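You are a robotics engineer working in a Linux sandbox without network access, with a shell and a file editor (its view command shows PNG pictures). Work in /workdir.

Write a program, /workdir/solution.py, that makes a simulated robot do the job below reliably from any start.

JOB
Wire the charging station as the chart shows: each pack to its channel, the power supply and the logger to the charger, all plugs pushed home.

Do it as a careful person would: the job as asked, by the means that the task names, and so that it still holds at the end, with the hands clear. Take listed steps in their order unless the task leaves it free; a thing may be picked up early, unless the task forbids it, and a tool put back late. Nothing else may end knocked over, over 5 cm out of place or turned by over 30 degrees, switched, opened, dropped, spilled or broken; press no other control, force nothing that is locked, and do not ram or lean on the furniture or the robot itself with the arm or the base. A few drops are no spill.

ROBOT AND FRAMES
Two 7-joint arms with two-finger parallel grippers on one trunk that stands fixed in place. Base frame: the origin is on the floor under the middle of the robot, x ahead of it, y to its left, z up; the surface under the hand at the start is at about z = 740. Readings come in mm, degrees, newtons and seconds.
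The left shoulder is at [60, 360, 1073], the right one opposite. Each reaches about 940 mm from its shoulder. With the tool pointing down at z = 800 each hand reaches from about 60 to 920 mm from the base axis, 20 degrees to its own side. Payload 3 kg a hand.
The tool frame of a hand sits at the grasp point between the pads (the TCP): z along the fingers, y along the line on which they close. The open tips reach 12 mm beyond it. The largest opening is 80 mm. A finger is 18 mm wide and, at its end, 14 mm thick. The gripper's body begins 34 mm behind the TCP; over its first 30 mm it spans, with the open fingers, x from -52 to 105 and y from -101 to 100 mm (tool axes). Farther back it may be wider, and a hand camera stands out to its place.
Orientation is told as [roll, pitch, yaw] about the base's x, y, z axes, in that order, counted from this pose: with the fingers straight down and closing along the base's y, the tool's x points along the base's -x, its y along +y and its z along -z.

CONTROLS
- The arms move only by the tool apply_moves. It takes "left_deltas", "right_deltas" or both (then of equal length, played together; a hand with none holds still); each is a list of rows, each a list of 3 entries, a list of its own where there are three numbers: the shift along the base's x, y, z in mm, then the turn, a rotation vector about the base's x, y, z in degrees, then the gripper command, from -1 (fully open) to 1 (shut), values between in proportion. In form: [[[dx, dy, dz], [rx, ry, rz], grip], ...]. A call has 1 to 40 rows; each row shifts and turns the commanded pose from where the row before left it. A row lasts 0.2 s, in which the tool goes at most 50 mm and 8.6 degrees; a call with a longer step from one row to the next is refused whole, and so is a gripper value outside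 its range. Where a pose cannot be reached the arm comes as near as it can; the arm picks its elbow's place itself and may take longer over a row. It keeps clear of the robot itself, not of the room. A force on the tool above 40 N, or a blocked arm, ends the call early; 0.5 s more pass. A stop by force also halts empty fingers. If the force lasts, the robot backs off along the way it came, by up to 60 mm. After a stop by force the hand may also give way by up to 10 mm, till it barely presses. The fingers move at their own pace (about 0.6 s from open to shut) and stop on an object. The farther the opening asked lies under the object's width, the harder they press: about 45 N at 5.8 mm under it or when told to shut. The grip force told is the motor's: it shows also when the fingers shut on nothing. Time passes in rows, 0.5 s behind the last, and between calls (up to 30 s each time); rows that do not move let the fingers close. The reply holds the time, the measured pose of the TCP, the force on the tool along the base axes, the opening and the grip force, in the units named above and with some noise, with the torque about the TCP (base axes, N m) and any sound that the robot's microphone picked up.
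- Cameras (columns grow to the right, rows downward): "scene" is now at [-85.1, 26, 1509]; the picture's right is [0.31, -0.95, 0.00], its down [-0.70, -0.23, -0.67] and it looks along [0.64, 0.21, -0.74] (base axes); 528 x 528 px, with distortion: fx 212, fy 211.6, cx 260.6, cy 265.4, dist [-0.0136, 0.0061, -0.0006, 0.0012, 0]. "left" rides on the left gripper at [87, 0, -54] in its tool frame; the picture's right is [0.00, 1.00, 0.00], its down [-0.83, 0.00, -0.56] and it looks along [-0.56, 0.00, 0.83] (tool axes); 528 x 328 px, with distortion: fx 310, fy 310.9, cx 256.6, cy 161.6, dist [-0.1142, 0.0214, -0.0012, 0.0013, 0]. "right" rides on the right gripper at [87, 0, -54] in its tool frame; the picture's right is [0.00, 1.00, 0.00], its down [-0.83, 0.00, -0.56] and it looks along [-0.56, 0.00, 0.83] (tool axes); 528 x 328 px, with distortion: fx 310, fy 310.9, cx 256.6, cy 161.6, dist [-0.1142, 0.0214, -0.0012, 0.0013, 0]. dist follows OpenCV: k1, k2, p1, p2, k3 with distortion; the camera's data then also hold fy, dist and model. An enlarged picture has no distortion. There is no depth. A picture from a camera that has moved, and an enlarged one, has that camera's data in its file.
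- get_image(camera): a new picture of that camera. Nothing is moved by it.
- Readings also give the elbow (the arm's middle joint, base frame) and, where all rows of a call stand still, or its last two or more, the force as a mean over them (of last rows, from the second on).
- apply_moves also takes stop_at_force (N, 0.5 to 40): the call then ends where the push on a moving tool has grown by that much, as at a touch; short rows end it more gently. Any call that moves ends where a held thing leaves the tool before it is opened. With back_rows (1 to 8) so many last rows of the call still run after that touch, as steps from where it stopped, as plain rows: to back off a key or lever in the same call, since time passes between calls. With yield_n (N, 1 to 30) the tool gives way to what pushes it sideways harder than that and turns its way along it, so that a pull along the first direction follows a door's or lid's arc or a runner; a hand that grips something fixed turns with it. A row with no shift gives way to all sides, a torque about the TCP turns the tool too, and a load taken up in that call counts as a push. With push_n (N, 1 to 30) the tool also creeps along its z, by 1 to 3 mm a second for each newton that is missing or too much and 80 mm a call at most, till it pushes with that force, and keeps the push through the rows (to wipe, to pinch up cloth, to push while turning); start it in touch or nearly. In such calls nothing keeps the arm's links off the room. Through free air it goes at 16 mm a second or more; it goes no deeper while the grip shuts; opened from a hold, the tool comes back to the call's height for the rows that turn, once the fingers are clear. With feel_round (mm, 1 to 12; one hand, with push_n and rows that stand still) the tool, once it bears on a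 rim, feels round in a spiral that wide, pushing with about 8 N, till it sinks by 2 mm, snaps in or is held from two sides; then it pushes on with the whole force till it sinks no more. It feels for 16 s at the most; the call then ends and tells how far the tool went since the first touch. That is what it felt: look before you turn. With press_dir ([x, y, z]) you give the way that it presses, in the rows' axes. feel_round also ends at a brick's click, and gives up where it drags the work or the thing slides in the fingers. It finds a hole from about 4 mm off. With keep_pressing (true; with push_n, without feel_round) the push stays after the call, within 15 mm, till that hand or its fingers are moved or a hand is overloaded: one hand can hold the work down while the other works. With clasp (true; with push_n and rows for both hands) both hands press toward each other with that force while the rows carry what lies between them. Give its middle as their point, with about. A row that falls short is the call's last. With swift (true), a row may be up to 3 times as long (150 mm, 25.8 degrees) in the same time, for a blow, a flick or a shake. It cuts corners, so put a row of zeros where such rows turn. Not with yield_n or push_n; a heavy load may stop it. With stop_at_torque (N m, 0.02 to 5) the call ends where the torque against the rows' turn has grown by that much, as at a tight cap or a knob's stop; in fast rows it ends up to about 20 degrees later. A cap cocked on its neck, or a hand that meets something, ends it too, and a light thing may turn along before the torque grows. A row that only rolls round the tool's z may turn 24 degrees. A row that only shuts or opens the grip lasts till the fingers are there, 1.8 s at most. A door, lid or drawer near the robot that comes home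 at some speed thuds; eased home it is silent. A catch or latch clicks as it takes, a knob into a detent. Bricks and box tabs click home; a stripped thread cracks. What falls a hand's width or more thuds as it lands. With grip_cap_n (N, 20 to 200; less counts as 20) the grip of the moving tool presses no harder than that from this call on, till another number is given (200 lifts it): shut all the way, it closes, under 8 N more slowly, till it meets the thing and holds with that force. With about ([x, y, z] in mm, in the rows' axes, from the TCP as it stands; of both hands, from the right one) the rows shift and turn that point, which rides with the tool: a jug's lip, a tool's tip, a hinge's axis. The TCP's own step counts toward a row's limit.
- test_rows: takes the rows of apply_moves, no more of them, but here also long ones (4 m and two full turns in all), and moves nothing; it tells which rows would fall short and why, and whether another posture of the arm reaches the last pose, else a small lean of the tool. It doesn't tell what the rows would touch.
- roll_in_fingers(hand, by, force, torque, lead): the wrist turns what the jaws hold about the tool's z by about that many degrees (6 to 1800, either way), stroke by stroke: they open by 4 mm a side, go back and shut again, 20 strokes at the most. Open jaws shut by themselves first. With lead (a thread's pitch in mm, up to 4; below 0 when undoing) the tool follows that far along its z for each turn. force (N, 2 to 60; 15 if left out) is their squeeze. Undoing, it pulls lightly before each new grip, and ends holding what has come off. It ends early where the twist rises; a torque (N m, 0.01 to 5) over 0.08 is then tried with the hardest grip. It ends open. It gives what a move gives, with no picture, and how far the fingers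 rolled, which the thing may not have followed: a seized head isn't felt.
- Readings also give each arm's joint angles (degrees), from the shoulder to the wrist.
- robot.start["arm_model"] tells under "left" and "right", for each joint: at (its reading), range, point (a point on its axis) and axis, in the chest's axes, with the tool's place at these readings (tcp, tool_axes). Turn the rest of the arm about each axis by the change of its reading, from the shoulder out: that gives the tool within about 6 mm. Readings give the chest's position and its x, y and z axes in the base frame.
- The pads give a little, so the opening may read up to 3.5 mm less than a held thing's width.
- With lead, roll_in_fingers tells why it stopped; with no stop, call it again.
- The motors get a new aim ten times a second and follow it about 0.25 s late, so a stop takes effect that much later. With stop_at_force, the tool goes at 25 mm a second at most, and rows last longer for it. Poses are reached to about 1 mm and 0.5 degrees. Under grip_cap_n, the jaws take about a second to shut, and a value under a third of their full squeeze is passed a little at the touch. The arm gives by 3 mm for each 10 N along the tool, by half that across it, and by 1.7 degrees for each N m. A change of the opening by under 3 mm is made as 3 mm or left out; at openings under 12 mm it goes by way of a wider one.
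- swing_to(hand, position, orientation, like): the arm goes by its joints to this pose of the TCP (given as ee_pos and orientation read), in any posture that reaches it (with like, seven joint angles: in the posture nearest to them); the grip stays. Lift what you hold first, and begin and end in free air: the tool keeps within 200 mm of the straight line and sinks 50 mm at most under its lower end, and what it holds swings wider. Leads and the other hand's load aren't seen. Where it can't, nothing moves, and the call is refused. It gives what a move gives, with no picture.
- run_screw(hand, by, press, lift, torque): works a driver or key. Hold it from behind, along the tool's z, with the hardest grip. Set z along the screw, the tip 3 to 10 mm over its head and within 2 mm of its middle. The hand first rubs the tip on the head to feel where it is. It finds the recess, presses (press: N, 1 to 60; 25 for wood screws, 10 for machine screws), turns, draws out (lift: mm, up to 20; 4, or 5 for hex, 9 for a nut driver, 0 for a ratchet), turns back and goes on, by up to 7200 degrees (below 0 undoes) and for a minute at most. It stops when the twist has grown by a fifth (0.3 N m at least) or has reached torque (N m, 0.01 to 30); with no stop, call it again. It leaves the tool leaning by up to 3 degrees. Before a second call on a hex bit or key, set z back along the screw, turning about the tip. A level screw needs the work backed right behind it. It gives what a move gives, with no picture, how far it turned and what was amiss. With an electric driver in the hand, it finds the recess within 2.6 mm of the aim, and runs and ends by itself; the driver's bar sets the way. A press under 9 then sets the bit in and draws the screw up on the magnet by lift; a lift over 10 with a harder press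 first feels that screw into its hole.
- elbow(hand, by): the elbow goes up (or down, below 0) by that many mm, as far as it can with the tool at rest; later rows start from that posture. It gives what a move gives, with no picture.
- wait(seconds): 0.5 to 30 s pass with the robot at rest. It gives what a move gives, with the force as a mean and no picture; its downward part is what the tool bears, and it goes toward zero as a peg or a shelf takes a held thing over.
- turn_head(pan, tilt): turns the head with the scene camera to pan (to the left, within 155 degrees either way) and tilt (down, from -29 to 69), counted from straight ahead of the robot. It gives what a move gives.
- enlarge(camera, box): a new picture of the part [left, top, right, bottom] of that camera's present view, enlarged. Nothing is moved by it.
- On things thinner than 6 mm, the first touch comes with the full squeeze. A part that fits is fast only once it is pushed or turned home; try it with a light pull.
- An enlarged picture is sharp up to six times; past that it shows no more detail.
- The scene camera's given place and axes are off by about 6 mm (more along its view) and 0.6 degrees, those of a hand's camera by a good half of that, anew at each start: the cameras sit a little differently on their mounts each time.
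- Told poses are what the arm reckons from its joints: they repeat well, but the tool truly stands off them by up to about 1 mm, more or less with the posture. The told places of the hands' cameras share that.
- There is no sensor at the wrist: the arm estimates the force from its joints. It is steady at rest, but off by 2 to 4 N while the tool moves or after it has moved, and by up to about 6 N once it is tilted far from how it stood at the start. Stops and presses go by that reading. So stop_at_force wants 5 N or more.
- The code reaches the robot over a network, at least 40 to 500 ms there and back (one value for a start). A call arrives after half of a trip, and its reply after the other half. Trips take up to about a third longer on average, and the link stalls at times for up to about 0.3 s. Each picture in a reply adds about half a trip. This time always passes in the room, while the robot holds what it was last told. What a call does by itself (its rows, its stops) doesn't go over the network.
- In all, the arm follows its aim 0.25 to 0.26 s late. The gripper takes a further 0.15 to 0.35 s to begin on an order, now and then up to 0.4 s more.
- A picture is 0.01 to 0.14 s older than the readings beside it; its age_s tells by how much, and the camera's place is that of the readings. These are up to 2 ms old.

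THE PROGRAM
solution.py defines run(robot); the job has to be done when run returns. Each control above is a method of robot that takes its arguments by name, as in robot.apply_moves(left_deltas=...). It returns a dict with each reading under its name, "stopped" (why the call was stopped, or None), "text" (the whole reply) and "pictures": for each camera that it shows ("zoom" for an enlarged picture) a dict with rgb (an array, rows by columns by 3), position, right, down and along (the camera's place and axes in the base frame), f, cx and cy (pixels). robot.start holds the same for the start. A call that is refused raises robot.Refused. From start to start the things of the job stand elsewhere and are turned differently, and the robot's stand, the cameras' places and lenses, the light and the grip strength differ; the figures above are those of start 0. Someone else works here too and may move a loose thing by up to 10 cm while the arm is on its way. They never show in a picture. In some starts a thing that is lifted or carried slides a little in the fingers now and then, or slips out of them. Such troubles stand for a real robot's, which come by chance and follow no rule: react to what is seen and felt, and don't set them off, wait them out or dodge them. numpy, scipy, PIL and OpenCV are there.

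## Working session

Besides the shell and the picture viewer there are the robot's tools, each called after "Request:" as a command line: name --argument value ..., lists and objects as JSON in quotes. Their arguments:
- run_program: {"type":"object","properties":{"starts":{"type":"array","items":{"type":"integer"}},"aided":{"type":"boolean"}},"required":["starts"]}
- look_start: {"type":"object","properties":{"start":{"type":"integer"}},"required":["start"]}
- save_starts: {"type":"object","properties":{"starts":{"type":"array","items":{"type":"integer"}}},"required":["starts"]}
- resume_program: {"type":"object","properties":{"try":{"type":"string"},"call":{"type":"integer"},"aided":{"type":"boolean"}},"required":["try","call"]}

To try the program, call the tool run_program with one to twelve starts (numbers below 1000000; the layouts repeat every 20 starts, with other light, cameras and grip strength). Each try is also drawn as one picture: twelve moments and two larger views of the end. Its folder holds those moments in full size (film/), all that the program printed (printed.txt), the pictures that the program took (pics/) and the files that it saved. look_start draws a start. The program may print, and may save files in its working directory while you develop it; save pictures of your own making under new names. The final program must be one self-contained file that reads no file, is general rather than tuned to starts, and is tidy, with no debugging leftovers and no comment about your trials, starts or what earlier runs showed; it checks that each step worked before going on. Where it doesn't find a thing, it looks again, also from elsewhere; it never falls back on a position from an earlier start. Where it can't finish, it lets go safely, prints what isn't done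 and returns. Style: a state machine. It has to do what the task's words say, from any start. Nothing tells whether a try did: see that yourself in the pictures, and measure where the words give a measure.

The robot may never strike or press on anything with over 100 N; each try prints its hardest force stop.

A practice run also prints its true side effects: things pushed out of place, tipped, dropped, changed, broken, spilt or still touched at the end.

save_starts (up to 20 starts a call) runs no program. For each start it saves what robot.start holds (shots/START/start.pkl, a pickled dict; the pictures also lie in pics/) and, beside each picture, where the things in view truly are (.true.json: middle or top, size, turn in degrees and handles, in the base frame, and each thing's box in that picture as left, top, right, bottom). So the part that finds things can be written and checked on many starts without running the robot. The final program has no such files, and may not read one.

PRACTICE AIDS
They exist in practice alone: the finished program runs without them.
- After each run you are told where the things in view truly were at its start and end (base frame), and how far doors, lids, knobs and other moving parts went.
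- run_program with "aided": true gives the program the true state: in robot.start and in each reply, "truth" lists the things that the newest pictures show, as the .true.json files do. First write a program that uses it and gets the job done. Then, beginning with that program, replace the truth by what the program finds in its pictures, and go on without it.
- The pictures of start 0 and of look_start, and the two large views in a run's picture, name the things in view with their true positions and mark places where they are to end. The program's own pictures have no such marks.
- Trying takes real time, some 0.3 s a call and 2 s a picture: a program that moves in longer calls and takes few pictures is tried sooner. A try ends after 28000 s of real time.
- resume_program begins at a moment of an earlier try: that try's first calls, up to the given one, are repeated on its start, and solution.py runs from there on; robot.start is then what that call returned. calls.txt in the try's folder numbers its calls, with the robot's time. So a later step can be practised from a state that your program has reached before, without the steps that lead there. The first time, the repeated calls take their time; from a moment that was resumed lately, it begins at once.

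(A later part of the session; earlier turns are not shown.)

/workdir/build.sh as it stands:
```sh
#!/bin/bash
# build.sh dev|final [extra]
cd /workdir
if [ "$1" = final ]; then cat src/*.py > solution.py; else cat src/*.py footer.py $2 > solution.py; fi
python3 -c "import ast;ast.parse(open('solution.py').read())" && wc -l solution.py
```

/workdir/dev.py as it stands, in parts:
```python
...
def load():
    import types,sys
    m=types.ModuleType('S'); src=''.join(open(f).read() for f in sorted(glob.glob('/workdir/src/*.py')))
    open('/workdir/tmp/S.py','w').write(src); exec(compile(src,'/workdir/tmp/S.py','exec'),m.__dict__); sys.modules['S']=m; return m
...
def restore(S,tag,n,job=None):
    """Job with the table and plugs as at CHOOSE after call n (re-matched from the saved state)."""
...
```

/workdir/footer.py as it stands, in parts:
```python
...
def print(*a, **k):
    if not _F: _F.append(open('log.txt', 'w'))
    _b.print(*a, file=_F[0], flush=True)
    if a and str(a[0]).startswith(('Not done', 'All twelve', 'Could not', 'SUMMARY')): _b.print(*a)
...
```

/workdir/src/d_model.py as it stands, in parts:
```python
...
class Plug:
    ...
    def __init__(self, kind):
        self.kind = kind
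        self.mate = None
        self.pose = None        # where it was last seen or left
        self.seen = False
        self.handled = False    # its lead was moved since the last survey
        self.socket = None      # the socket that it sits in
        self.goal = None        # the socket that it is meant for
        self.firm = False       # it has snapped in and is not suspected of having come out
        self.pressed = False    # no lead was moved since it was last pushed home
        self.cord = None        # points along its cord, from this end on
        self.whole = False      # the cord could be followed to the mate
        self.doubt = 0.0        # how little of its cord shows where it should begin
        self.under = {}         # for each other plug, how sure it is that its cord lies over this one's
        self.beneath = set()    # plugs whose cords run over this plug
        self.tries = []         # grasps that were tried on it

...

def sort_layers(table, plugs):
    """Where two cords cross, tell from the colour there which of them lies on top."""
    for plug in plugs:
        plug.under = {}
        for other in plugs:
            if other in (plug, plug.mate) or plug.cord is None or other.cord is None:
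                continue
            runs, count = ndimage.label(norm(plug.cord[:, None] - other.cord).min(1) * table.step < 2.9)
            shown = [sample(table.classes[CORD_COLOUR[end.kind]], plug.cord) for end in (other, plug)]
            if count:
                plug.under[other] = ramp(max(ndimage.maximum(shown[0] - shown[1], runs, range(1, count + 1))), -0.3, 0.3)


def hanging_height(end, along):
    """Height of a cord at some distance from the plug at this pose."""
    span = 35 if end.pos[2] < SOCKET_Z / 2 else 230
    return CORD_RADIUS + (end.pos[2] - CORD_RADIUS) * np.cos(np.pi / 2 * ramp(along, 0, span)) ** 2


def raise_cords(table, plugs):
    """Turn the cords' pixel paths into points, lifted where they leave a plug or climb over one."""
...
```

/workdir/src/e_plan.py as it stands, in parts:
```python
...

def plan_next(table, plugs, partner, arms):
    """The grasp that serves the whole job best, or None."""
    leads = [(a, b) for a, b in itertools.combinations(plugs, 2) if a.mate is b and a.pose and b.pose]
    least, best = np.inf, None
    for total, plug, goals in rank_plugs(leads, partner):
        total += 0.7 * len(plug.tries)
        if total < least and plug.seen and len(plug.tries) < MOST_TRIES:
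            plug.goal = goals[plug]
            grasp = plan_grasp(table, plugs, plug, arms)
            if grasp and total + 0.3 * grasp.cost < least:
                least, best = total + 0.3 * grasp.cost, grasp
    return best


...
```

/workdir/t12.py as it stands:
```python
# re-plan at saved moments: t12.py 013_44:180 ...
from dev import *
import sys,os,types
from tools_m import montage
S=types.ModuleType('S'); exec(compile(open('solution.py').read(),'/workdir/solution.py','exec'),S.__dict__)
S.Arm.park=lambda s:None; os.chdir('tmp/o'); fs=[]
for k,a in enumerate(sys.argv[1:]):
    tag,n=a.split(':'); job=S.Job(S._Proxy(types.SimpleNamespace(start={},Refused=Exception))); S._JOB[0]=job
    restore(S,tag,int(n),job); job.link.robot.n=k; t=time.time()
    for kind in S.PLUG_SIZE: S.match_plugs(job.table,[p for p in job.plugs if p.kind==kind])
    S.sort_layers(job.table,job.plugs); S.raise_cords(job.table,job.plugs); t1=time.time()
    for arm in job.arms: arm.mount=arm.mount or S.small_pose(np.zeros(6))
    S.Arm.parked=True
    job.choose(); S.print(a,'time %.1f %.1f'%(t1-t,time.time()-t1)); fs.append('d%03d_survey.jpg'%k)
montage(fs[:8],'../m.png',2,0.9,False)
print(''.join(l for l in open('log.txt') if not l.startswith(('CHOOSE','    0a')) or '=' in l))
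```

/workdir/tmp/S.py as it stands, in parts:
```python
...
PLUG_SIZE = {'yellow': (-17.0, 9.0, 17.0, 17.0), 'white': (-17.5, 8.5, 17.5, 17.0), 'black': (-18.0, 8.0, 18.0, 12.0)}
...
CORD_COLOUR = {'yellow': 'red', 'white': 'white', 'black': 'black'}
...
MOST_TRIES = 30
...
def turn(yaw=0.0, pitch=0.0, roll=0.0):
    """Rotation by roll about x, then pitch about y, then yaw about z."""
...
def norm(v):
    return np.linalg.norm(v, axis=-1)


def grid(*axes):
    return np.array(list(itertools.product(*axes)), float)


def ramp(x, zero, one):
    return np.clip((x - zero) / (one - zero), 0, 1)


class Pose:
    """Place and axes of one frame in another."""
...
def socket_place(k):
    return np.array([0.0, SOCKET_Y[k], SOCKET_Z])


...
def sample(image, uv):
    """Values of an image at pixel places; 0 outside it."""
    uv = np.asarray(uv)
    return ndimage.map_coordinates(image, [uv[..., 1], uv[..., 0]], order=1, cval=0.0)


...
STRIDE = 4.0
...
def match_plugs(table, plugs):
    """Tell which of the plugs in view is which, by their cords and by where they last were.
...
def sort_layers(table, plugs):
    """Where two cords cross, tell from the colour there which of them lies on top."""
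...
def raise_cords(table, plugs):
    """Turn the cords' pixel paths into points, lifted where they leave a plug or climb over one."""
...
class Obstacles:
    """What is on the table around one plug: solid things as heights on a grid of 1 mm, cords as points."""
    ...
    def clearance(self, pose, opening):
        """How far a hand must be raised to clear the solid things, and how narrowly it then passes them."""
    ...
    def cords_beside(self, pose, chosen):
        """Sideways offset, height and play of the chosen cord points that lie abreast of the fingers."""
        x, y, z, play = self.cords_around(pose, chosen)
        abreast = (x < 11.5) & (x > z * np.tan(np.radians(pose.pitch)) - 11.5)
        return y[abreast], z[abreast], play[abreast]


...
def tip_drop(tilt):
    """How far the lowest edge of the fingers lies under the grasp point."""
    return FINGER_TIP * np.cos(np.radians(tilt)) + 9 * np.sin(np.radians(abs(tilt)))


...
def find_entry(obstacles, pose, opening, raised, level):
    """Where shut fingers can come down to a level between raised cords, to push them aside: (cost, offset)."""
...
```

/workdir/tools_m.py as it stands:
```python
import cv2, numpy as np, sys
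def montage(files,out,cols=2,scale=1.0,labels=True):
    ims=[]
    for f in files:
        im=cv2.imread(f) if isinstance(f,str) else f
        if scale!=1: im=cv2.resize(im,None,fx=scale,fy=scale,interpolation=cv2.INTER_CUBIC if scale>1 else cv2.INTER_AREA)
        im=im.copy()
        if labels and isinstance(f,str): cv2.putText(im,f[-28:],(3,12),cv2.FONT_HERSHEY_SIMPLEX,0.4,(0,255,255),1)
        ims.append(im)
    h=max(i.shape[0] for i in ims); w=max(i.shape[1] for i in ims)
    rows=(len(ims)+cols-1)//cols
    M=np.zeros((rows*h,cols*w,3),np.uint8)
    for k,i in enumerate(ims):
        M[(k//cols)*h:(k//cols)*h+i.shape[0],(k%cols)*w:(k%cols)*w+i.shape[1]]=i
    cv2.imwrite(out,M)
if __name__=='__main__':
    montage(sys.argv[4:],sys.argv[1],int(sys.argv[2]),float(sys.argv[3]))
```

View /workdir/tmp/m.png

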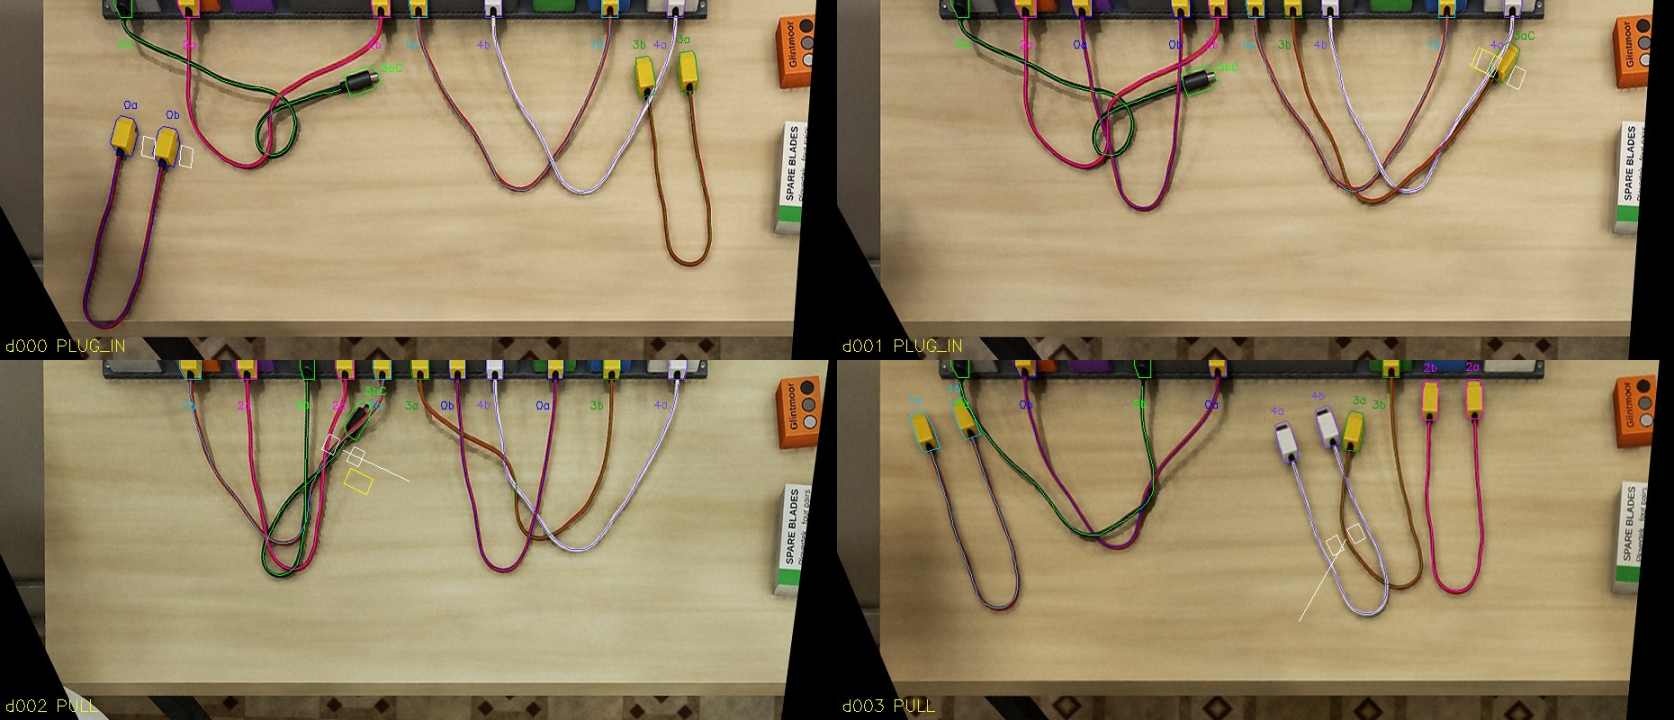

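```bash
cd /workdir && cat > t15.py <<'EOF'
from dev import *
import sys
S=load()
for a in sys.argv[1:]:
    tag,n,i,goal=a.split(':'); job=restore(S,tag,int(n))
    for kind in S.PLUG_SIZE: S.match_plugs(job.table,[p for p in job.plugs if p.kind==kind])
    S.sort_layers(job.table,job.plugs); S.raise_cords(job.table,job.plugs)
    plug=job.plugs[int(i)]; plug.goal=int(goal); O=S.Obstacles(job.table,job.plugs,plug); print(a,plug.pose.pos,plug.pose.yaw)
    width=S.PLUG_SIZE[plug.kind][3]
    others, level = O.own > 14, S.PLUG_HEIGHT + S.SWEEP_GAP
    raised = others & (O.cords[:, 2] > level + 0.5)
    for askew,tilt,along,slack in S.grid((0,-16,16),(15,),(-8,),(6,3)):
        skew=np.radians(abs(askew)); opening=round(width/np.cos(skew)+18*np.tan(skew)+2*slack)
        pose=S.Pose([*plug.pose([along,0,0])[:2],S.tip_drop(tilt)+1],S.turn(plug.pose.yaw+askew,-tilt))
        y,z,play=O.cords_beside(pose,others&~raised); beyond=abs(y)-opening/2
        print(askew,slack,'nr %.1f n %.1f'%(beyond[z>6].min(initial=99),beyond.min(initial=99)),O.clearance(pose,opening),S.find_entry(O,pose,opening,raised,level))
EOF
python3 t15.py 013_41:161:11:3 013_44:253:11:0 013_40:89:6:7
```

```text
013_41:161:11:3 [-73.19  46.24   6.  ] -71.0
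0.0 6.0 nr 99.0 n 99.0 (np.float64(35.93205957703563), np.float64(2.0)) (inf, None)
0.0 3.0 nr 99.0 n 99.0 (np.float64(35.93205957703563), np.float64(2.0)) (inf, None)
-16.0 6.0 nr 99.0 n 99.0 (np.float64(35.93205957703563), np.float64(2.0)) (inf, None)
-16.0 3.0 nr 99.0 n 99.0 (np.float64(35.93205957703563), np.float64(2.0)) (inf, None)
16.0 6.0 nr 99.0 n 99.0 (np.float64(24.544021592524714), np.float64(2.0)) (inf, None)
16.0 3.0 nr 99.0 n 99.0 (np.float64(24.544021592524714), np.float64(2.0)) (inf, None)
013_44:253:11:0 [-48.43  50.98   6.  ] -31.0
0.0 6.0 nr 99.0 n 99.0 (np.float64(24.544021592524714), np.float64(7.297235595629914)) (inf, None)
0.0 3.0 nr 99.0 n 99.0 (np.float64(24.544021592524714), np.float64(7.297235595629914)) (inf, None)
-16.0 6.0 nr 99.0 n 99.0 (np.float64(32.641256425215175), np.float64(0.4764578982470127)) (inf, None)
-16.0 3.0 nr 99.0 n 99.0 (np.float64(30.917713560522735), np.float64(2.200000762939453)) (inf, None)
16.0 6.0 nr 99.0 n 99.0 (0, 0) (inf, None)
16.0 3.0 nr 99.0 n 99.0 (0, 0) (inf, None)
013_40:89:6:7 [ -61.86 -124.33    6.  ] -12.0
0.0 6.0 nr 99.0 n 99.0 (np.float64(11.300000190734863), 0) (np.float64(1.5431976166832175), array([0., 0., 0.]))
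0.0 3.0 nr 99.0 n 99.0 (np.float64(11.300000190734863), 0) (np.float64(1.5342601787487586), array([0., 0., 0.]))
-16.0 6.0 nr 99.0 n 99.0 (np.float64(11.300000190734863), 0) (np.float64(1.5521350546176762), array([0., 0., 0.]))
-16.0 3.0 nr 99.0 n 99.0 (np.float64(11.300000190734863), 0) (np.float64(1.5431976166832175), array([0., 0., 0.]))
16.0 6.0 nr 99.0 n 3.5 (np.float64(11.300000190734863), 0) (np.float64(1.5521350546176762), array([0., 0., 0.]))
16.0 3.0 nr 99.0 n 6.5 (np.float64(10.523543055427302), np.float64(0.47645694457269805)) (np.float64(1.5431976166832175), array([0., 0., 0.]))
```

```bash
cd /workdir && for d in runs/013_start4[0-7] runs/013_start50; do echo $d; grep -B3 "^PINCH: " $d/log.txt | grep "^   c" | awk 'NR%3==0' | cut -c1-110; done 2>/dev/null; python3 show.py 013_41 213 234 270 281 292 335
```

```text
runs/013_start40
   c202 t424.5 r n2 [-150.  -264.3   17. ] y7 p-0.2 w 0.0 F [-1.0, 2.2, 1.9]   
   c271 t587.9 l n2 [-202.2 -169.    18.5] y-66 p-12.0 w 0.0 F [-0.9, 0.8, 3.8]   
runs/013_start41
   c220 t451.8 r n2 [ -92.7 -290.1   16.7] y-39 p0.2 w 0.0 F [-0.1, 1.7, 1.7]   
   c241 t493.5 l n2 [-102.4  103.4   14. ] y-55 p-11.9 w 0.0 F [0.3, 0.5, 1.2]   
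   c252 t515.2 r n2 [-110.2 -252.8   12.8] y-35 p0.1 w 0.0 F [0.3, 1.4, 3.8]   
   c277 t570.0 l n2 [-126.6  167.5   15.2] y1 p0.3 w 0.0 F [-0.6, 0.0, 0.4]   
   c288 t590.3 l n2 [-70.6  99.8  16.9] y-23 p-0.0 w 0.0 F [-1.1, 0.6, 0.1]   
   c299 t612.0 l n2 [-82.2 104.9  12.5] y-27 p-0.0 w 0.0 F [0.4, 0.1, 1.3]   
   c310 t634.2 l n2 [-109.6  107.4   14.2] y-77 p-11.9 w 0.0 F [-0.7, -0.2, 1.4]   
   c342 t699.1 l n2 [-119.   100.8   16.3] y-47 p-0.1 w 0.0 F [-1.2, 0.1, 1.8]   
   c353 t721.7 l n2 [-97.4 104.8  12.3] y-38 p-0.0 w 0.0 F [-0.6, 0.2, 0.8]   
runs/013_start42
runs/013_start43
runs/013_start44
   c187 t342.6 l n2 [-116.6   42.    12.6] y-57 p-0.0 w 0.0 F [1.1, -0.7, -0.1]   
   c216 t401.1 l n2 [-96.4  44.5  12.6] y-43 p-0.0 w 0.0 F [1.9, 1.0, -0.5]   
   c227 t423.7 l n2 [-92.3  65.7  12.6] y-36 p0.3 w 0.0 F [2.0, 1.2, 1.1]   
   c238 t446.4 l n2 [-94.6  71.9  12.4] y-37 p0.1 w 0.0 F [1.6, 1.9, 0.2]   
   c249 t470.2 l n2 [-93.4  77.9  12.6] y-43 p-0.1 w 0.0 F [0.7, 1.6, 0.4]   
   c325 t624.7 l n2 [-108.3  162.8   12.4] y40 p-0.0 w 0.0 F [-0.3, 1.9, 1.0]   
   c336 t644.9 l n2 [-159.   183.5   16.4] y22 p-0.0 w 0.0 F [2.5, 1.7, 0.5]   
   c347 t666.6 l n2 [-134.9  184.4   16.5] y24 p-0.1 w 0.0 F [1.2, -0.3, -0.4]   
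runs/013_start46
runs/013_start47
runs/013_start50
```

View /workdir/tmp/m.png

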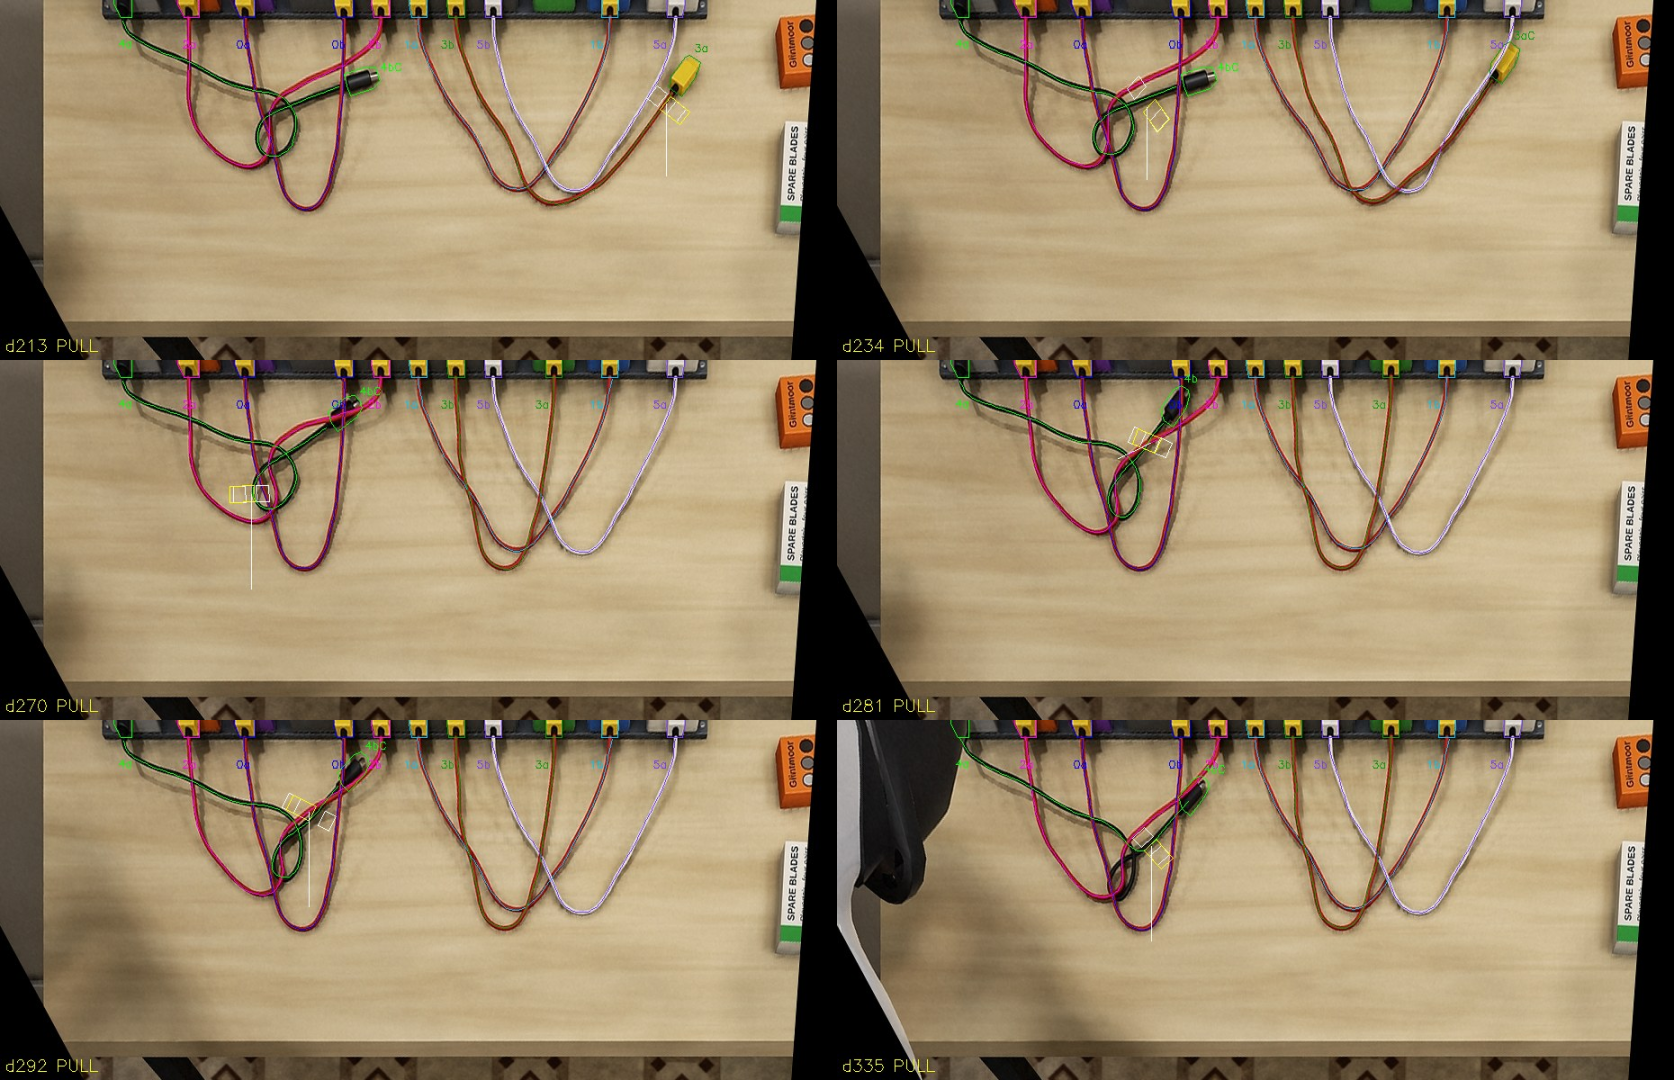

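```bash
cd /workdir && python3 - <<'EOF'
import re
p='src/d_model.py'; s=open(p).read()
old=s[s.index('def sort_layers'):s.index('def hanging_height')]
new='''def sort_layers(table, plugs):
    """Where two cords cross, tell from the colour there which of them lies on top.

    A crossing counts the more, the nearer it is to the two plugs.
    """
    for plug in plugs:
        plug.under = {}
        for other in plugs:
            if other in (plug, plug.mate) or plug.cord is None or other.cord is None:
                continue
            apart = norm(plug.cord[:, None] - other.cord) * table.step
            runs, count = ndimage.label(apart.min(1) < 2.9)
            shown = [sample(table.classes[CORD_COLOUR[end.kind]], plug.cord) for end in (other, plug)]
            mine, theirs = STRIDE * np.arange(len(plug.cord)), STRIDE * apart.argmin(1)
            weight = (0.35 + 0.65 * ramp(mine, 260, 100)) * (0.6 + ramp(theirs, 150, 30) * (other.socket is None))
            plug.under[other] = max((ramp((shown[0] - shown[1])[runs == n].max(), -0.3, 0.3) * weight[runs == n].max()
                                     for n in range(1, count + 1)), default=0)


'''
s=s.replace(old,new)
s=s.replace("# for each other plug, how sure it is that its cord lies over this one's","# for each other plug, how much its cord weighs on this one's")
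open(p,'w').write(s)
p='src/e_plan.py'; s=open(p).read()
s=s.replace('''def plan_next(table''','''def risk_to_mate(plug, plugs):
    """A loose mate swings round and creeps forward when the plug goes far: bad near the station or other plugs."""
    mate = plug.mate
    if mate.socket is not None:
        return 0
    crowding = sum(ramp(norm(other.pose.pos - mate.pose.pos), 55, 28) for other in plugs
                   if other.seen and other.socket is None and other not in (plug, mate))
    return (3 * ramp(mate.pose.pos[0], -130, -60) + 4 * crowding) * ramp(norm(socket_place(plug.goal) - plug.pose.pos), 50, 150)


def plan_next(table''')
s=s.replace('''        total += 0.7 * len(plug.tries)
        if total < least and plug.seen and len(plug.tries) < MOST_TRIES:
            plug.goal = goals[plug]
''','''        plug.goal = goals[plug]
        total += 0.7 * len(plug.tries) + risk_to_mate(plug, plugs)
        if total < least and plug.seen and len(plug.tries) < MOST_TRIES:
''')
open(p,'w').write(s)
EOF
./build.sh dev && python3 t12.py 013_44:64 013_40:76 013_41:8 013_41:109 013_44:8 013_40:8
```

```text
1891 solution.py
    rank 1b>1:49.0 3a>7:49.4 3b>10:49.6 1a>4:50.1 2a>5:52.9 5b>0:55.2
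    -> 3b yellow PLUG_IN goal 10 right cost 0.0 [ -46.1 -186.    14.9] yaw -11 tilt 15 open 29   
013_44:64 time 1.8 0.4
    rank 1b>4:40.7 3a>7:40.7 3b>9:40.7 2b>6:44.1 4a>8:47.9 1a>2:47.9
    -> 3a yellow PLUG_IN goal 7 left cost 1.8 [-101.1 -139.1   14.9] yaw -17 tilt 15 open 26   
013_40:76 time 1.8 1.0
    rank 1b>10:50.7 5a>0:50.7 4a>11:51.0 1a>7:55.4 5b>3:56.0 2b>4:61.4
    -> 1b yellow PLUG_IN goal 10 right cost 0.0 [-110.8 -192.4   14.9] yaw -13 tilt 15 open 29   
013_41:8 time 1.9 0.4
    rank 1a>6:37.1 5a>0:39.5 3b>7:43.6 5b>3:45.0 2a>1:48.3 2b>5:48.3
    -> 1a yellow PLUG_IN goal 6 left cost 0.0 [-140.6  -49.3   14.9] yaw 49 tilt 15 open 29   
013_41:109 time 1.9 0.3
    rank 3a>6:49.7 3b>10:49.7 1a>4:50.8 1b>1:51.8 2a>5:53.6 4a>11:56.7
    -> 3b yellow PLUG_IN goal 10 right cost 0.0 [ -45.8 -186.    14.9] yaw -11 tilt 15 open 29   
013_44:8 time 2.0 0.5
    rank 0a>4:55.8 5a>0:57.1 3b>9:59.5 3a>7:61.9 0b>1:62.9 5b>3:63.7
    -> 0a yellow PLUG_IN goal 4 left cost 3.3 [-38.1 189.4  15.4] yaw 12 tilt 21 open 39   
013_40:8 time 2.1 0.3
```

View /workdir/tmp/m.png

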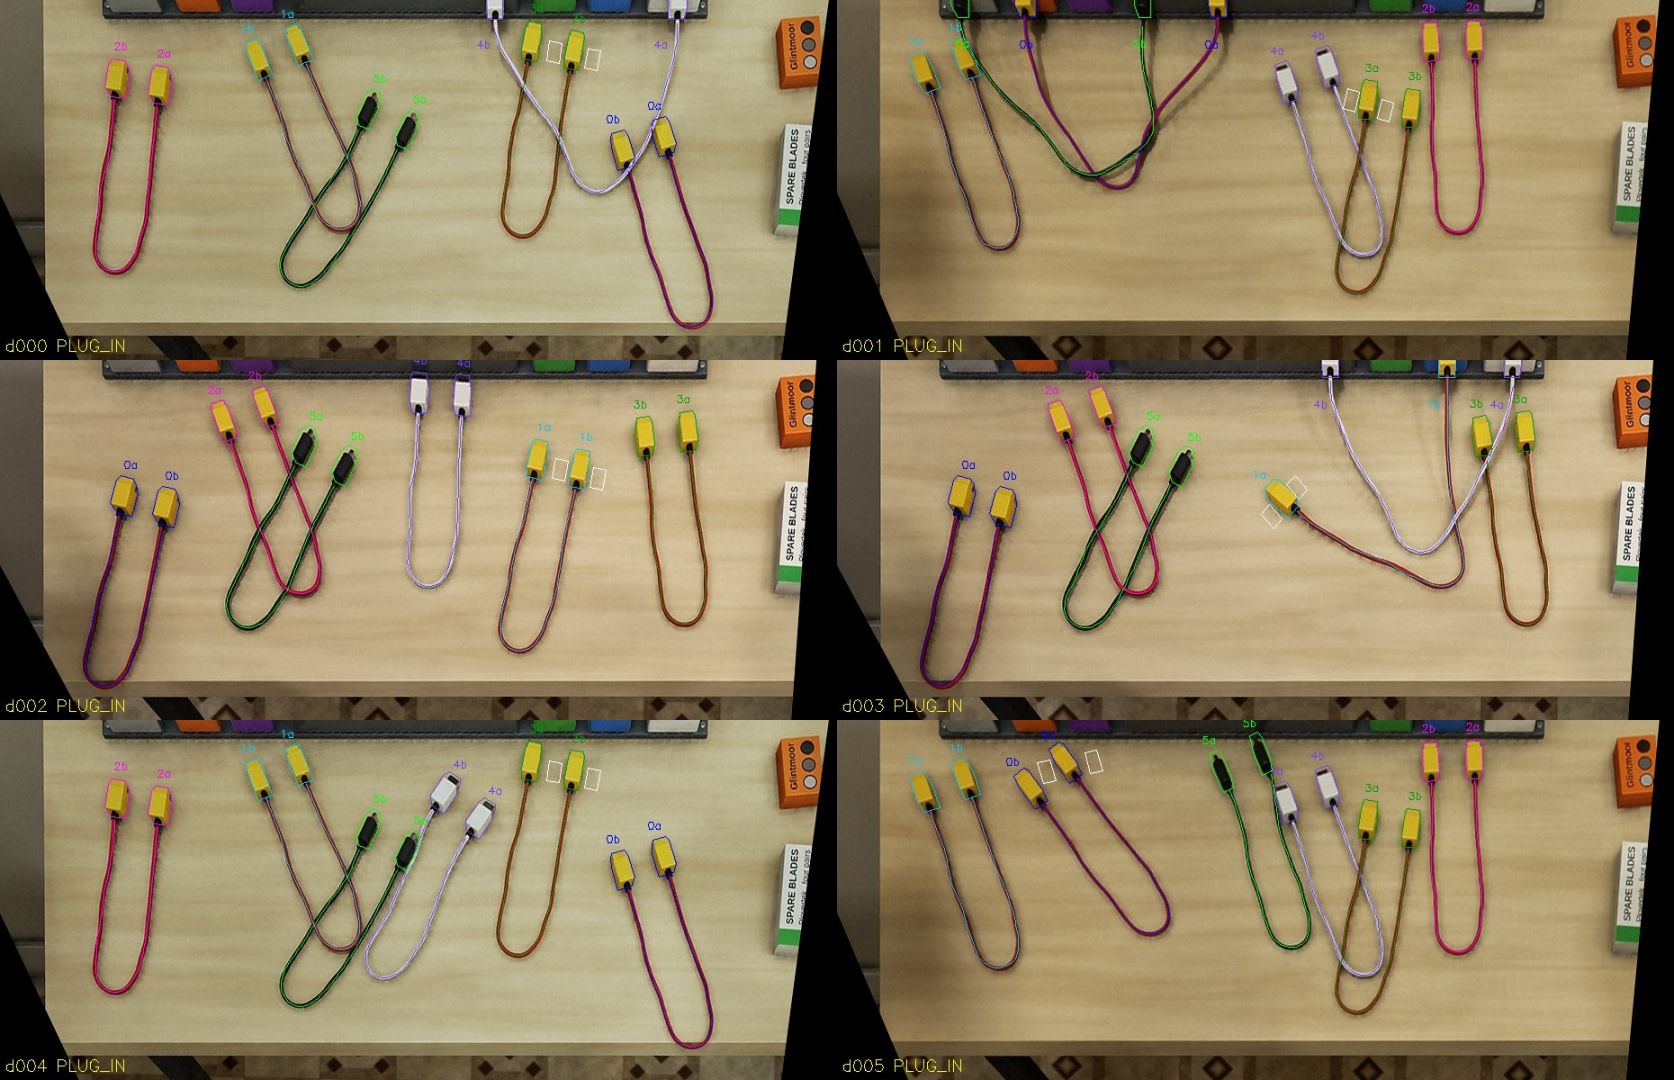

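Request:
run_program --starts '[40,41,44,48,49,51,52,53]'

```text
start 40: the program ran to its end; ended at 1297 s after 610 calls; force stops 0; side effects: none; picture: runs/014_start40/film.png
truly, at the start (base frame, mm): black power lead middle [603.0, 141.0, 743.0]; black power plug middle [709.0, 198.0, 746.0], turned -67.0 degrees; black power plug middle [728.0, 154.0, 746.0], turned -67.0 degrees; red charging lead middle [580.0, 466.0, 743.0]; yellow charging plug middle [687.0, 526.0, 746.0], turned -72.0 degrees; yellow charging plug middle [702.0, 480.0, 746.0], turned -72.0 degrees; red charging lead middle [608.0, 318.0, 743.0]; yellow charging plug middle [690.0, 409.0, 746.0], turned -53.0 degrees; yellow charging plug middle [719.0, 370.0, 746.0], turned -53.0 degrees; red charging lead middle [532.0, 33.0, 743.0]; yellow charging plug middle [655.0, 35.0, 746.0], turned -99.0 degrees; yellow charging plug middle [646.0, -12.0, 746.0], turned -98.0 degrees; red charging lead middle [600.0, -63.0, 743.0]; yellow charging plug middle [719.0, -34.0, 746.0], turned -88.0 degrees; yellow charging plug middle [721.0, -82.0, 746.0], turned -88.0 degrees; white data lead middle [569.0, 63.0, 744.0]
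truly, at the end (base frame, mm): black power lead middle [631.0, 376.0, 756.0]; black power plug middle [742.0, 470.0, 772.0], turned -90.0 degrees; black power plug middle [742.0, 275.0, 772.0], turned -90.0 degrees; red charging lead middle [632.0, 297.0, 758.0]; yellow charging plug middle [741.0, 400.0, 772.0], turned -90.0 degrees; yellow charging plug middle [741.0, 195.0, 772.0], turned -90.0 degrees; red charging lead middle [624.0, 292.0, 753.0]; yellow charging plug middle [741.0, 340.0, 772.0], turned -90.0 degrees; yellow charging plug middle [741.0, 235.0, 772.0], turned -90.0 degrees; red charging lead middle [628.0, 84.0, 754.0]; yellow charging plug middle [741.0, 115.0, 772.0], turned -91.0 degrees; yellow charging plug middle [740.0, 10.0, 771.0], turned -90.0 degrees; red charging lead middle [633.0, 53.0, 757.0]; yellow charging plug middle [740.0, 156.0, 772.0], turned -94.0 degrees; yellow charging plug middle [741.0, -50.0, 772.0], turned -90.0 degrees; white data lead middle [602.0, -18.0, 752.0]
Not done: the right plug is not home in LOG

start 41: the program ran to its end; ended at 597 s after 316 calls; force stops 0; side effects: none; picture: runs/014_start41/film.png
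truly, at the start (base frame, mm): black power lead middle [603.0, 318.0, 745.0]; black power plug middle [722.0, 286.0, 746.0], turned -116.0 degrees; black power plug middle [699.0, 241.0, 746.0], turned -118.0 degrees; red charging lead middle [543.0, 492.0, 743.0]; yellow charging plug middle [666.0, 485.0, 746.0], turned -104.0 degrees; yellow charging plug middle [654.0, 438.0, 746.0], turned -104.0 degrees; red charging lead middle [643.0, 313.0, 743.0]; yellow charging plug middle [749.0, 375.0, 746.0], turned -71.0 degrees; yellow charging plug middle [764.0, 330.0, 746.0], turned -70.0 degrees; red charging lead middle [584.0, 32.0, 743.0]; yellow charging plug middle [706.0, 28.0, 746.0], turned -103.0 degrees; yellow charging plug middle [696.0, -19.0, 746.0], turned -103.0 degrees; red charging lead middle [615.0, -128.0, 743.0]; yellow charging plug middle [731.0, -90.0, 746.0], turned -83.0 degrees; yellow charging plug middle [737.0, -137.0, 746.0], turned -83.0 degrees; white data lead middle [657.0, 144.0, 743.0]
truly, at the end (base frame, mm): black power lead middle [682.0, 360.0, 756.0]; black power plug middle [792.0, 275.0, 772.0], turned -89.0 degrees; red charging lead middle [682.0, 301.0, 757.0]; yellow charging plug middle [791.0, 401.0, 772.0], turned -90.0 degrees; yellow charging plug middle [791.0, 195.0, 772.0], turned -90.0 degrees; red charging lead middle [677.0, 308.0, 758.0]; yellow charging plug middle [791.0, 340.0, 772.0], turned -90.0 degrees; yellow charging plug middle [791.0, 235.0, 772.0], turned -90.0 degrees; red charging lead middle [682.0, 52.0, 755.0]; yellow charging plug middle [791.0, 155.0, 772.0], turned -90.0 degrees; yellow charging plug middle [791.0, -49.0, 772.0], turned -90.0 degrees; red charging lead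 middle [673.0, 57.0, 756.0]; yellow charging plug middle [791.0, 115.0, 772.0], turned -90.0 degrees; yellow charging plug middle [791.0, 10.0, 772.0], turned -90.0 degrees; white data lead middle [682.0, -17.0, 756.0]; white data plug middle [791.0, 75.0, 772.0], turned -90.0 degrees
All twelve plugs are home.

start 44: the program ran to its end; ended at 660 s after 362 calls; force stops 0; side effects: none; picture: runs/014_start44/film.png
truly, at the start (base frame, mm): black power lead middle [481.0, 204.0, 743.0]; black power plug middle [597.0, 165.0, 746.0], turned -114.0 degrees; black power plug middle [575.0, 122.0, 746.0], turned -117.0 degrees; red charging lead middle [507.0, 438.0, 743.0]; yellow charging plug middle [630.0, 443.0, 746.0], turned -99.0 degrees; yellow charging plug middle [623.0, 396.0, 746.0], turned -99.0 degrees; red charging lead middle [548.0, 221.0, 744.0]; yellow charging plug middle [651.0, 288.0, 746.0], turned -69.0 degrees; yellow charging plug middle [668.0, 243.0, 746.0], turned -67.0 degrees; red charging lead middle [548.0, -15.0, 743.0]; yellow charging plug middle [670.0, -15.0, 746.0], turned -101.0 degrees; yellow charging plug middle [661.0, -62.0, 746.0], turned -101.0 degrees; red charging lead middle [445.0, -175.0, 743.0]; yellow charging plug middle [552.0, -115.0, 746.0], turned -72.0 degrees; yellow charging plug middle [567.0, -161.0, 746.0], turned -72.0 degrees; white data lead middle [517.0, 117.0, 743.0]
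truly, at the end (base frame, mm): black power lead middle [584.0, 310.0, 757.0]; red charging lead middle [582.0, 248.0, 756.0]; yellow charging plug middle [691.0, 145.0, 772.0], turned -90.0 degrees; red charging lead middle [586.0, 275.0, 754.0]; yellow charging plug middle [691.0, 185.0, 772.0], turned -90.0 degrees; red charging lead middle [582.0, 2.0, 754.0]; yellow charging plug middle [691.0, 105.0, 772.0], turned -90.0 degrees; yellow charging plug middle [691.0, -100.0, 771.0], turned -90.0 degrees; red charging lead middle [574.0, 3.0, 756.0]; yellow charging plug middle [691.0, 65.0, 772.0], turned -90.0 degrees; yellow charging plug middle [691.0, -40.0, 772.0], turned -90.0 degrees; white data lead middle [583.0, -71.0, 756.0]; white data plug middle [691.0, 25.0, 772.0], turned -90.0 degrees; white data plug middle [691.0, -170.0, 772.0], turned -90.0 degrees; teal mailer left front ear middle [437.0, -481.0, 741.0], turned to -0.0 degrees (shut 90.0, open 0.0); teal mailer left inner wall middle [519.0, -408.0, 741.0], turned to 0.0 degrees (shut 90.0, open 0.0)
truly, parts that move: teal mailer left front ear turns from 90 (shut) to 0 (open) degrees: -0 at the start, -0 to -0 on the way, -0 at the end; teal mailer left inner wall turns from 90 (shut) to 0 (open) degrees: 0 at the start, 0 to 0 on the way, 0 at the end
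All twelve plugs are home.

start 48: the program ran to its end; ended at 804 s after 343 calls; force stops 0; side effects: none; picture: runs/014_start48/film.png
truly, at the start (base frame, mm): black power lead middle [422.0, 186.0, 743.0]; black power plug middle [540.0, 223.0, 746.0], turned -84.0 degrees; black power plug middle [545.0, 175.0, 746.0], turned -84.0 degrees; red charging lead middle [344.0, 403.0, 743.0]; yellow charging plug middle [465.0, 425.0, 746.0], turned -91.0 degrees; yellow charging plug middle [464.0, 377.0, 746.0], turned -91.0 degrees; red charging lead middle [379.0, 322.0, 743.0]; yellow charging plug middle [501.0, 333.0, 746.0], turned -96.0 degrees; yellow charging plug middle [496.0, 285.0, 746.0], turned -96.0 degrees; red charging lead middle [422.0, -81.0, 743.0]; yellow charging plug middle [522.0, -16.0, 746.0], turned -73.0 degrees; yellow charging plug middle [546.0, -59.0, 746.0], turned -69.0 degrees; red charging lead middle [401.0, -142.0, 744.0]; yellow charging plug middle [519.0, -131.0, 746.0], turned -96.0 degrees; yellow charging plug middle [522.0, -159.0, 746.0], turned -88.0 degrees; white data lead middle [354.0, 121.0, 743.0]
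truly, at the end (base frame, mm): black power lead middle [482.0, 317.0, 756.0]; black power plug middle [592.0, 225.0, 772.0], turned -90.0 degrees; red charging lead middle [473.0, 239.0, 756.0]; yellow charging plug middle [591.0, 290.0, 772.0], turned -90.0 degrees; yellow charging plug middle [591.0, 185.0, 772.0], turned -90.0 degrees; red charging lead middle [482.0, 247.0, 755.0]; yellow charging plug middle [591.0, 350.0, 772.0], turned -90.0 degrees; yellow charging plug middle [591.0, 145.0, 772.0], turned -90.0 degrees; red charging lead middle [482.0, 2.0, 755.0]; yellow charging plug middle [591.0, 105.0, 772.0], turned -90.0 degrees; yellow charging plug middle [591.0, -100.0, 772.0], turned -90.0 degrees; red charging lead middle [473.0, 14.0, 757.0]; yellow charging plug middle [591.0, 65.0, 772.0], turned -90.0 degrees; yellow charging plug middle [591.0, -40.0, 772.0], turned -90.0 degrees; white data lead middle [481.0, -73.0, 756.0]; white data plug middle [591.0, 25.0, 772.0], turned -90.0 degrees
All twelve plugs are home.

start 49: the program ran to its end; ended at 474 s after 229 calls; force stops 0; side effects: none; picture: runs/014_start49/film.png
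truly, at the start (base frame, mm): black power lead middle [569.0, 155.0, 744.0]; black power plug middle [651.0, 134.0, 746.0], turned -69.0 degrees; black power plug middle [668.0, 89.0, 746.0], turned -70.0 degrees; red charging lead middle [528.0, 427.0, 743.0]; yellow charging plug middle [649.0, 410.0, 746.0], turned -110.0 degrees; yellow charging plug middle [633.0, 364.0, 746.0], turned -110.0 degrees; red charging lead middle [443.0, 212.0, 743.0]; yellow charging plug middle [564.0, 228.0, 746.0], turned -89.0 degrees; yellow charging plug middle [561.0, 179.0, 746.0], turned -93.0 degrees; red charging lead middle [534.0, 10.0, 743.0]; yellow charging plug middle [656.0, -4.0, 746.0], turned -108.0 degrees; yellow charging plug middle [641.0, -50.0, 746.0], turned -108.0 degrees; red charging lead middle [538.0, -143.0, 743.0]; yellow charging plug middle [652.0, -97.0, 746.0], turned -79.0 degrees; yellow charging plug middle [661.0, -144.0, 746.0], turned -79.0 degrees; white data lead middle [460.0, 111.0, 743.0]
truly, at the end (base frame, mm): black power lead middle [608.0, 303.0, 773.0]; black power plug middle [691.0, 420.0, 772.0], turned -88.0 degrees; black power plug middle [692.0, 225.0, 772.0], turned -89.0 degrees; red charging lead middle [634.0, 303.0, 758.0]; yellow charging plug middle [706.0, 486.0, 746.0], turned -22.0 degrees; yellow charging plug middle [691.0, 145.0, 772.0], turned -90.0 degrees; red charging lead middle [607.0, 247.0, 760.0]; yellow charging plug middle [691.0, 290.0, 772.0], turned -90.0 degrees; yellow charging plug middle [691.0, 185.0, 772.0], turned -90.0 degrees; red charging lead middle [573.0, 11.0, 754.0]; yellow charging plug middle [691.0, 65.0, 772.0], turned -90.0 degrees; yellow charging plug middle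 [691.0, -40.0, 772.0], turned -90.0 degrees; red charging lead middle [582.0, 3.0, 758.0]; yellow charging plug middle [691.0, 105.0, 772.0], turned -90.0 degrees; yellow charging plug middle [691.0, -99.0, 772.0], turned -90.0 degrees; white data lead middle [581.0, -73.0, 757.0]
Not done: the right plug is not home in the outer left pack

start 51: the program ran to its end; ended at 619 s after 298 calls; force stops 0; side effects: none; picture: runs/014_start51/film.png
truly, at the start (base frame, mm): black power lead middle [528.0, 183.0, 743.0]; black power plug middle [651.0, 172.0, 746.0], turned -106.0 degrees; black power plug middle [637.0, 126.0, 746.0], turned -106.0 degrees; red charging lead middle [506.0, 436.0, 743.0]; yellow charging plug middle [629.0, 429.0, 746.0], turned -105.0 degrees; yellow charging plug middle [616.0, 382.0, 746.0], turned -105.0 degrees; red charging lead middle [592.0, 267.0, 743.0]; yellow charging plug middle [702.0, 321.0, 746.0], turned -75.0 degrees; yellow charging plug middle [715.0, 275.0, 746.0], turned -75.0 degrees; red charging lead middle [504.0, 53.0, 743.0]; yellow charging plug middle [622.0, 19.0, 746.0], turned -117.0 degrees; yellow charging plug middle [599.0, -24.0, 746.0], turned -118.0 degrees; red charging lead middle [542.0, -102.0, 743.0]; yellow charging plug middle [656.0, -148.0, 746.0], turned -123.0 degrees; yellow charging plug middle [629.0, -188.0, 746.0], turned -123.0 degrees; white data lead middle [608.0, 83.0, 743.0]
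truly, at the end (base frame, mm): black power lead middle [631.0, 323.0, 758.0]; black power plug middle [742.0, 225.0, 772.0], turned -90.0 degrees; red charging lead middle [623.0, 239.0, 756.0]; yellow charging plug middle [741.0, 290.0, 772.0], turned -90.0 degrees; yellow charging plug middle [741.0, 185.0, 772.0], turned -90.0 degrees; red charging lead middle [633.0, 250.0, 755.0]; yellow charging plug middle [741.0, 350.0, 772.0], turned -90.0 degrees; yellow charging plug middle [741.0, 145.0, 772.0], turned -90.0 degrees; red charging lead middle [623.0, 10.0, 754.0]; yellow charging plug middle [741.0, 65.0, 772.0], turned -90.0 degrees; yellow charging plug middle [741.0, -40.0, 772.0], turned -90.0 degrees; red charging lead middle [634.0, -7.0, 759.0]; yellow charging plug middle [741.0, 105.0, 772.0], turned -90.0 degrees; yellow charging plug middle [741.0, -100.0, 772.0], turned -90.0 degrees; white data lead middle [637.0, -50.0, 757.0]; white data plug middle [741.0, 25.0, 772.0], turned -90.0 degrees
All twelve plugs are home.

start 52: the program ran to its end; ended at 587 s after 324 calls; force stops 0; side effects: none; picture: runs/014_start52/film.png
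truly, at the start (base frame, mm): black power lead middle [608.0, 252.0, 743.0]; black power plug middle [731.0, 245.0, 746.0], turned -104.0 degrees; black power plug middle [719.0, 198.0, 746.0], turned -104.0 degrees; red charging lead middle [545.0, 472.0, 743.0]; yellow charging plug middle [662.0, 512.0, 746.0], turned -82.0 degrees; yellow charging plug middle [668.0, 464.0, 746.0], turned -82.0 degrees; red charging lead middle [488.0, 315.0, 743.0]; yellow charging plug middle [607.0, 348.0, 746.0], turned -86.0 degrees; yellow charging plug middle [610.0, 300.0, 746.0], turned -87.0 degrees; red charging lead middle [548.0, -66.0, 743.0]; yellow charging plug middle [640.0, 17.0, 746.0], turned -59.0 degrees; yellow charging plug middle [665.0, -26.0, 746.0], turned -60.0 degrees; red charging lead middle [599.0, 16.0, 743.0]; yellow charging plug middle [716.0, 53.0, 746.0], turned -84.0 degrees; yellow charging plug middle [722.0, 5.0, 746.0], turned -84.0 degrees; white data lead middle [504.0, 153.0, 743.0]
truly, at the end (base frame, mm): black power lead middle [643.0, 343.0, 759.0]; black power plug middle [742.0, 470.0, 772.0], turned -90.0 degrees; black power plug middle [742.0, 275.0, 772.0], turned -90.0 degrees; red charging lead middle [623.0, 286.0, 756.0]; yellow charging plug middle [741.0, 340.0, 772.0], turned -90.0 degrees; yellow charging plug middle [741.0, 235.0, 772.0], turned -90.0 degrees; red charging lead middle [632.0, 303.0, 754.0]; yellow charging plug middle [741.0, 400.0, 772.0], turned -90.0 degrees; yellow charging plug middle [741.0, 195.0, 772.0], turned -90.0 degrees; red charging lead middle [632.0, 53.0, 757.0]; yellow charging plug middle [741.0, 155.0, 772.0], turned -90.0 degrees; yellow charging plug middle [741.0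, -50.0, 772.0], turned -90.0 degrees; red charging lead middle [624.0, 59.0, 753.0]; yellow charging plug middle [741.0, 115.0, 772.0], turned -90.0 degrees; yellow charging plug middle [741.0, 10.0, 771.0], turned -90.0 degrees; white data lead middle [631.0, -24.0, 757.0]
All twelve plugs are home.

start 53: the program ran to its end; ended at 1524 s after 702 calls; force stops 1, the hardest at 40 N; side effects: none; picture: runs/014_start53/film.png
truly, at the start (base frame, mm): black power lead middle [458.0, 194.0, 743.0]; black power plug middle [578.0, 226.0, 746.0], turned -86.0 degrees; black power plug middle [581.0, 178.0, 746.0], turned -86.0 degrees; red charging lead middle [405.0, 369.0, 743.0]; yellow charging plug middle [526.0, 394.0, 746.0], turned -89.0 degrees; yellow charging plug middle [526.0, 346.0, 746.0], turned -89.0 degrees; red charging lead middle [467.0, 310.0, 743.0]; yellow charging plug middle [587.0, 337.0, 746.0], turned -89.0 degrees; yellow charging plug middle [588.0, 289.0, 746.0], turned -89.0 degrees; red charging lead middle [413.0, -12.0, 743.0]; yellow charging plug middle [536.0, -23.0, 746.0], turned -107.0 degrees; yellow charging plug middle [522.0, -69.0, 746.0], turned -107.0 degrees; red charging lead middle [471.0, -135.0, 743.0]; yellow charging plug middle [588.0, -98.0, 746.0], turned -84.0 degrees; yellow charging plug middle [593.0, -146.0, 746.0], turned -84.0 degrees; white data lead middle [494.0, 14.0, 743.0]
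truly, at the end (base frame, mm): black power lead middle [537.0, 313.0, 757.0]; black power plug middle [642.0, 420.0, 772.0], turned -90.0 degrees; black power plug middle [642.0, 225.0, 772.0], turned -90.0 degrees; red charging lead middle [534.0, 261.0, 758.0]; yellow charging plug middle [641.0, 350.0, 773.0], turned -91.0 degrees; yellow charging plug middle [641.0, 145.0, 772.0], turned -90.0 degrees; red charging lead middle [524.0, 239.0, 753.0]; yellow charging plug middle [641.0, 290.0, 772.0], turned -90.0 degrees; yellow charging plug middle [641.0, 185.0, 772.0], turned -90.0 degrees; red charging lead middle [532.0, -1.0, 755.0]; yellow charging plug middle [641.0, 105.0, 772.0], turned -90.0 degrees; yellow charging plug middle [639.0, -99.0, 771.0], turned -91.0 degrees; red charging lead middle [525.0, 1.0, 757.0]; yellow charging plug middle [641.0, 65.0, 772.0], turned -90.0 degrees; yellow charging plug middle [641.0, -40.0, 772.0], turned -90.0 degrees; white data lead middle [545.0, -42.0, 756.0]
Not done: the right plug is not home in the logger
```

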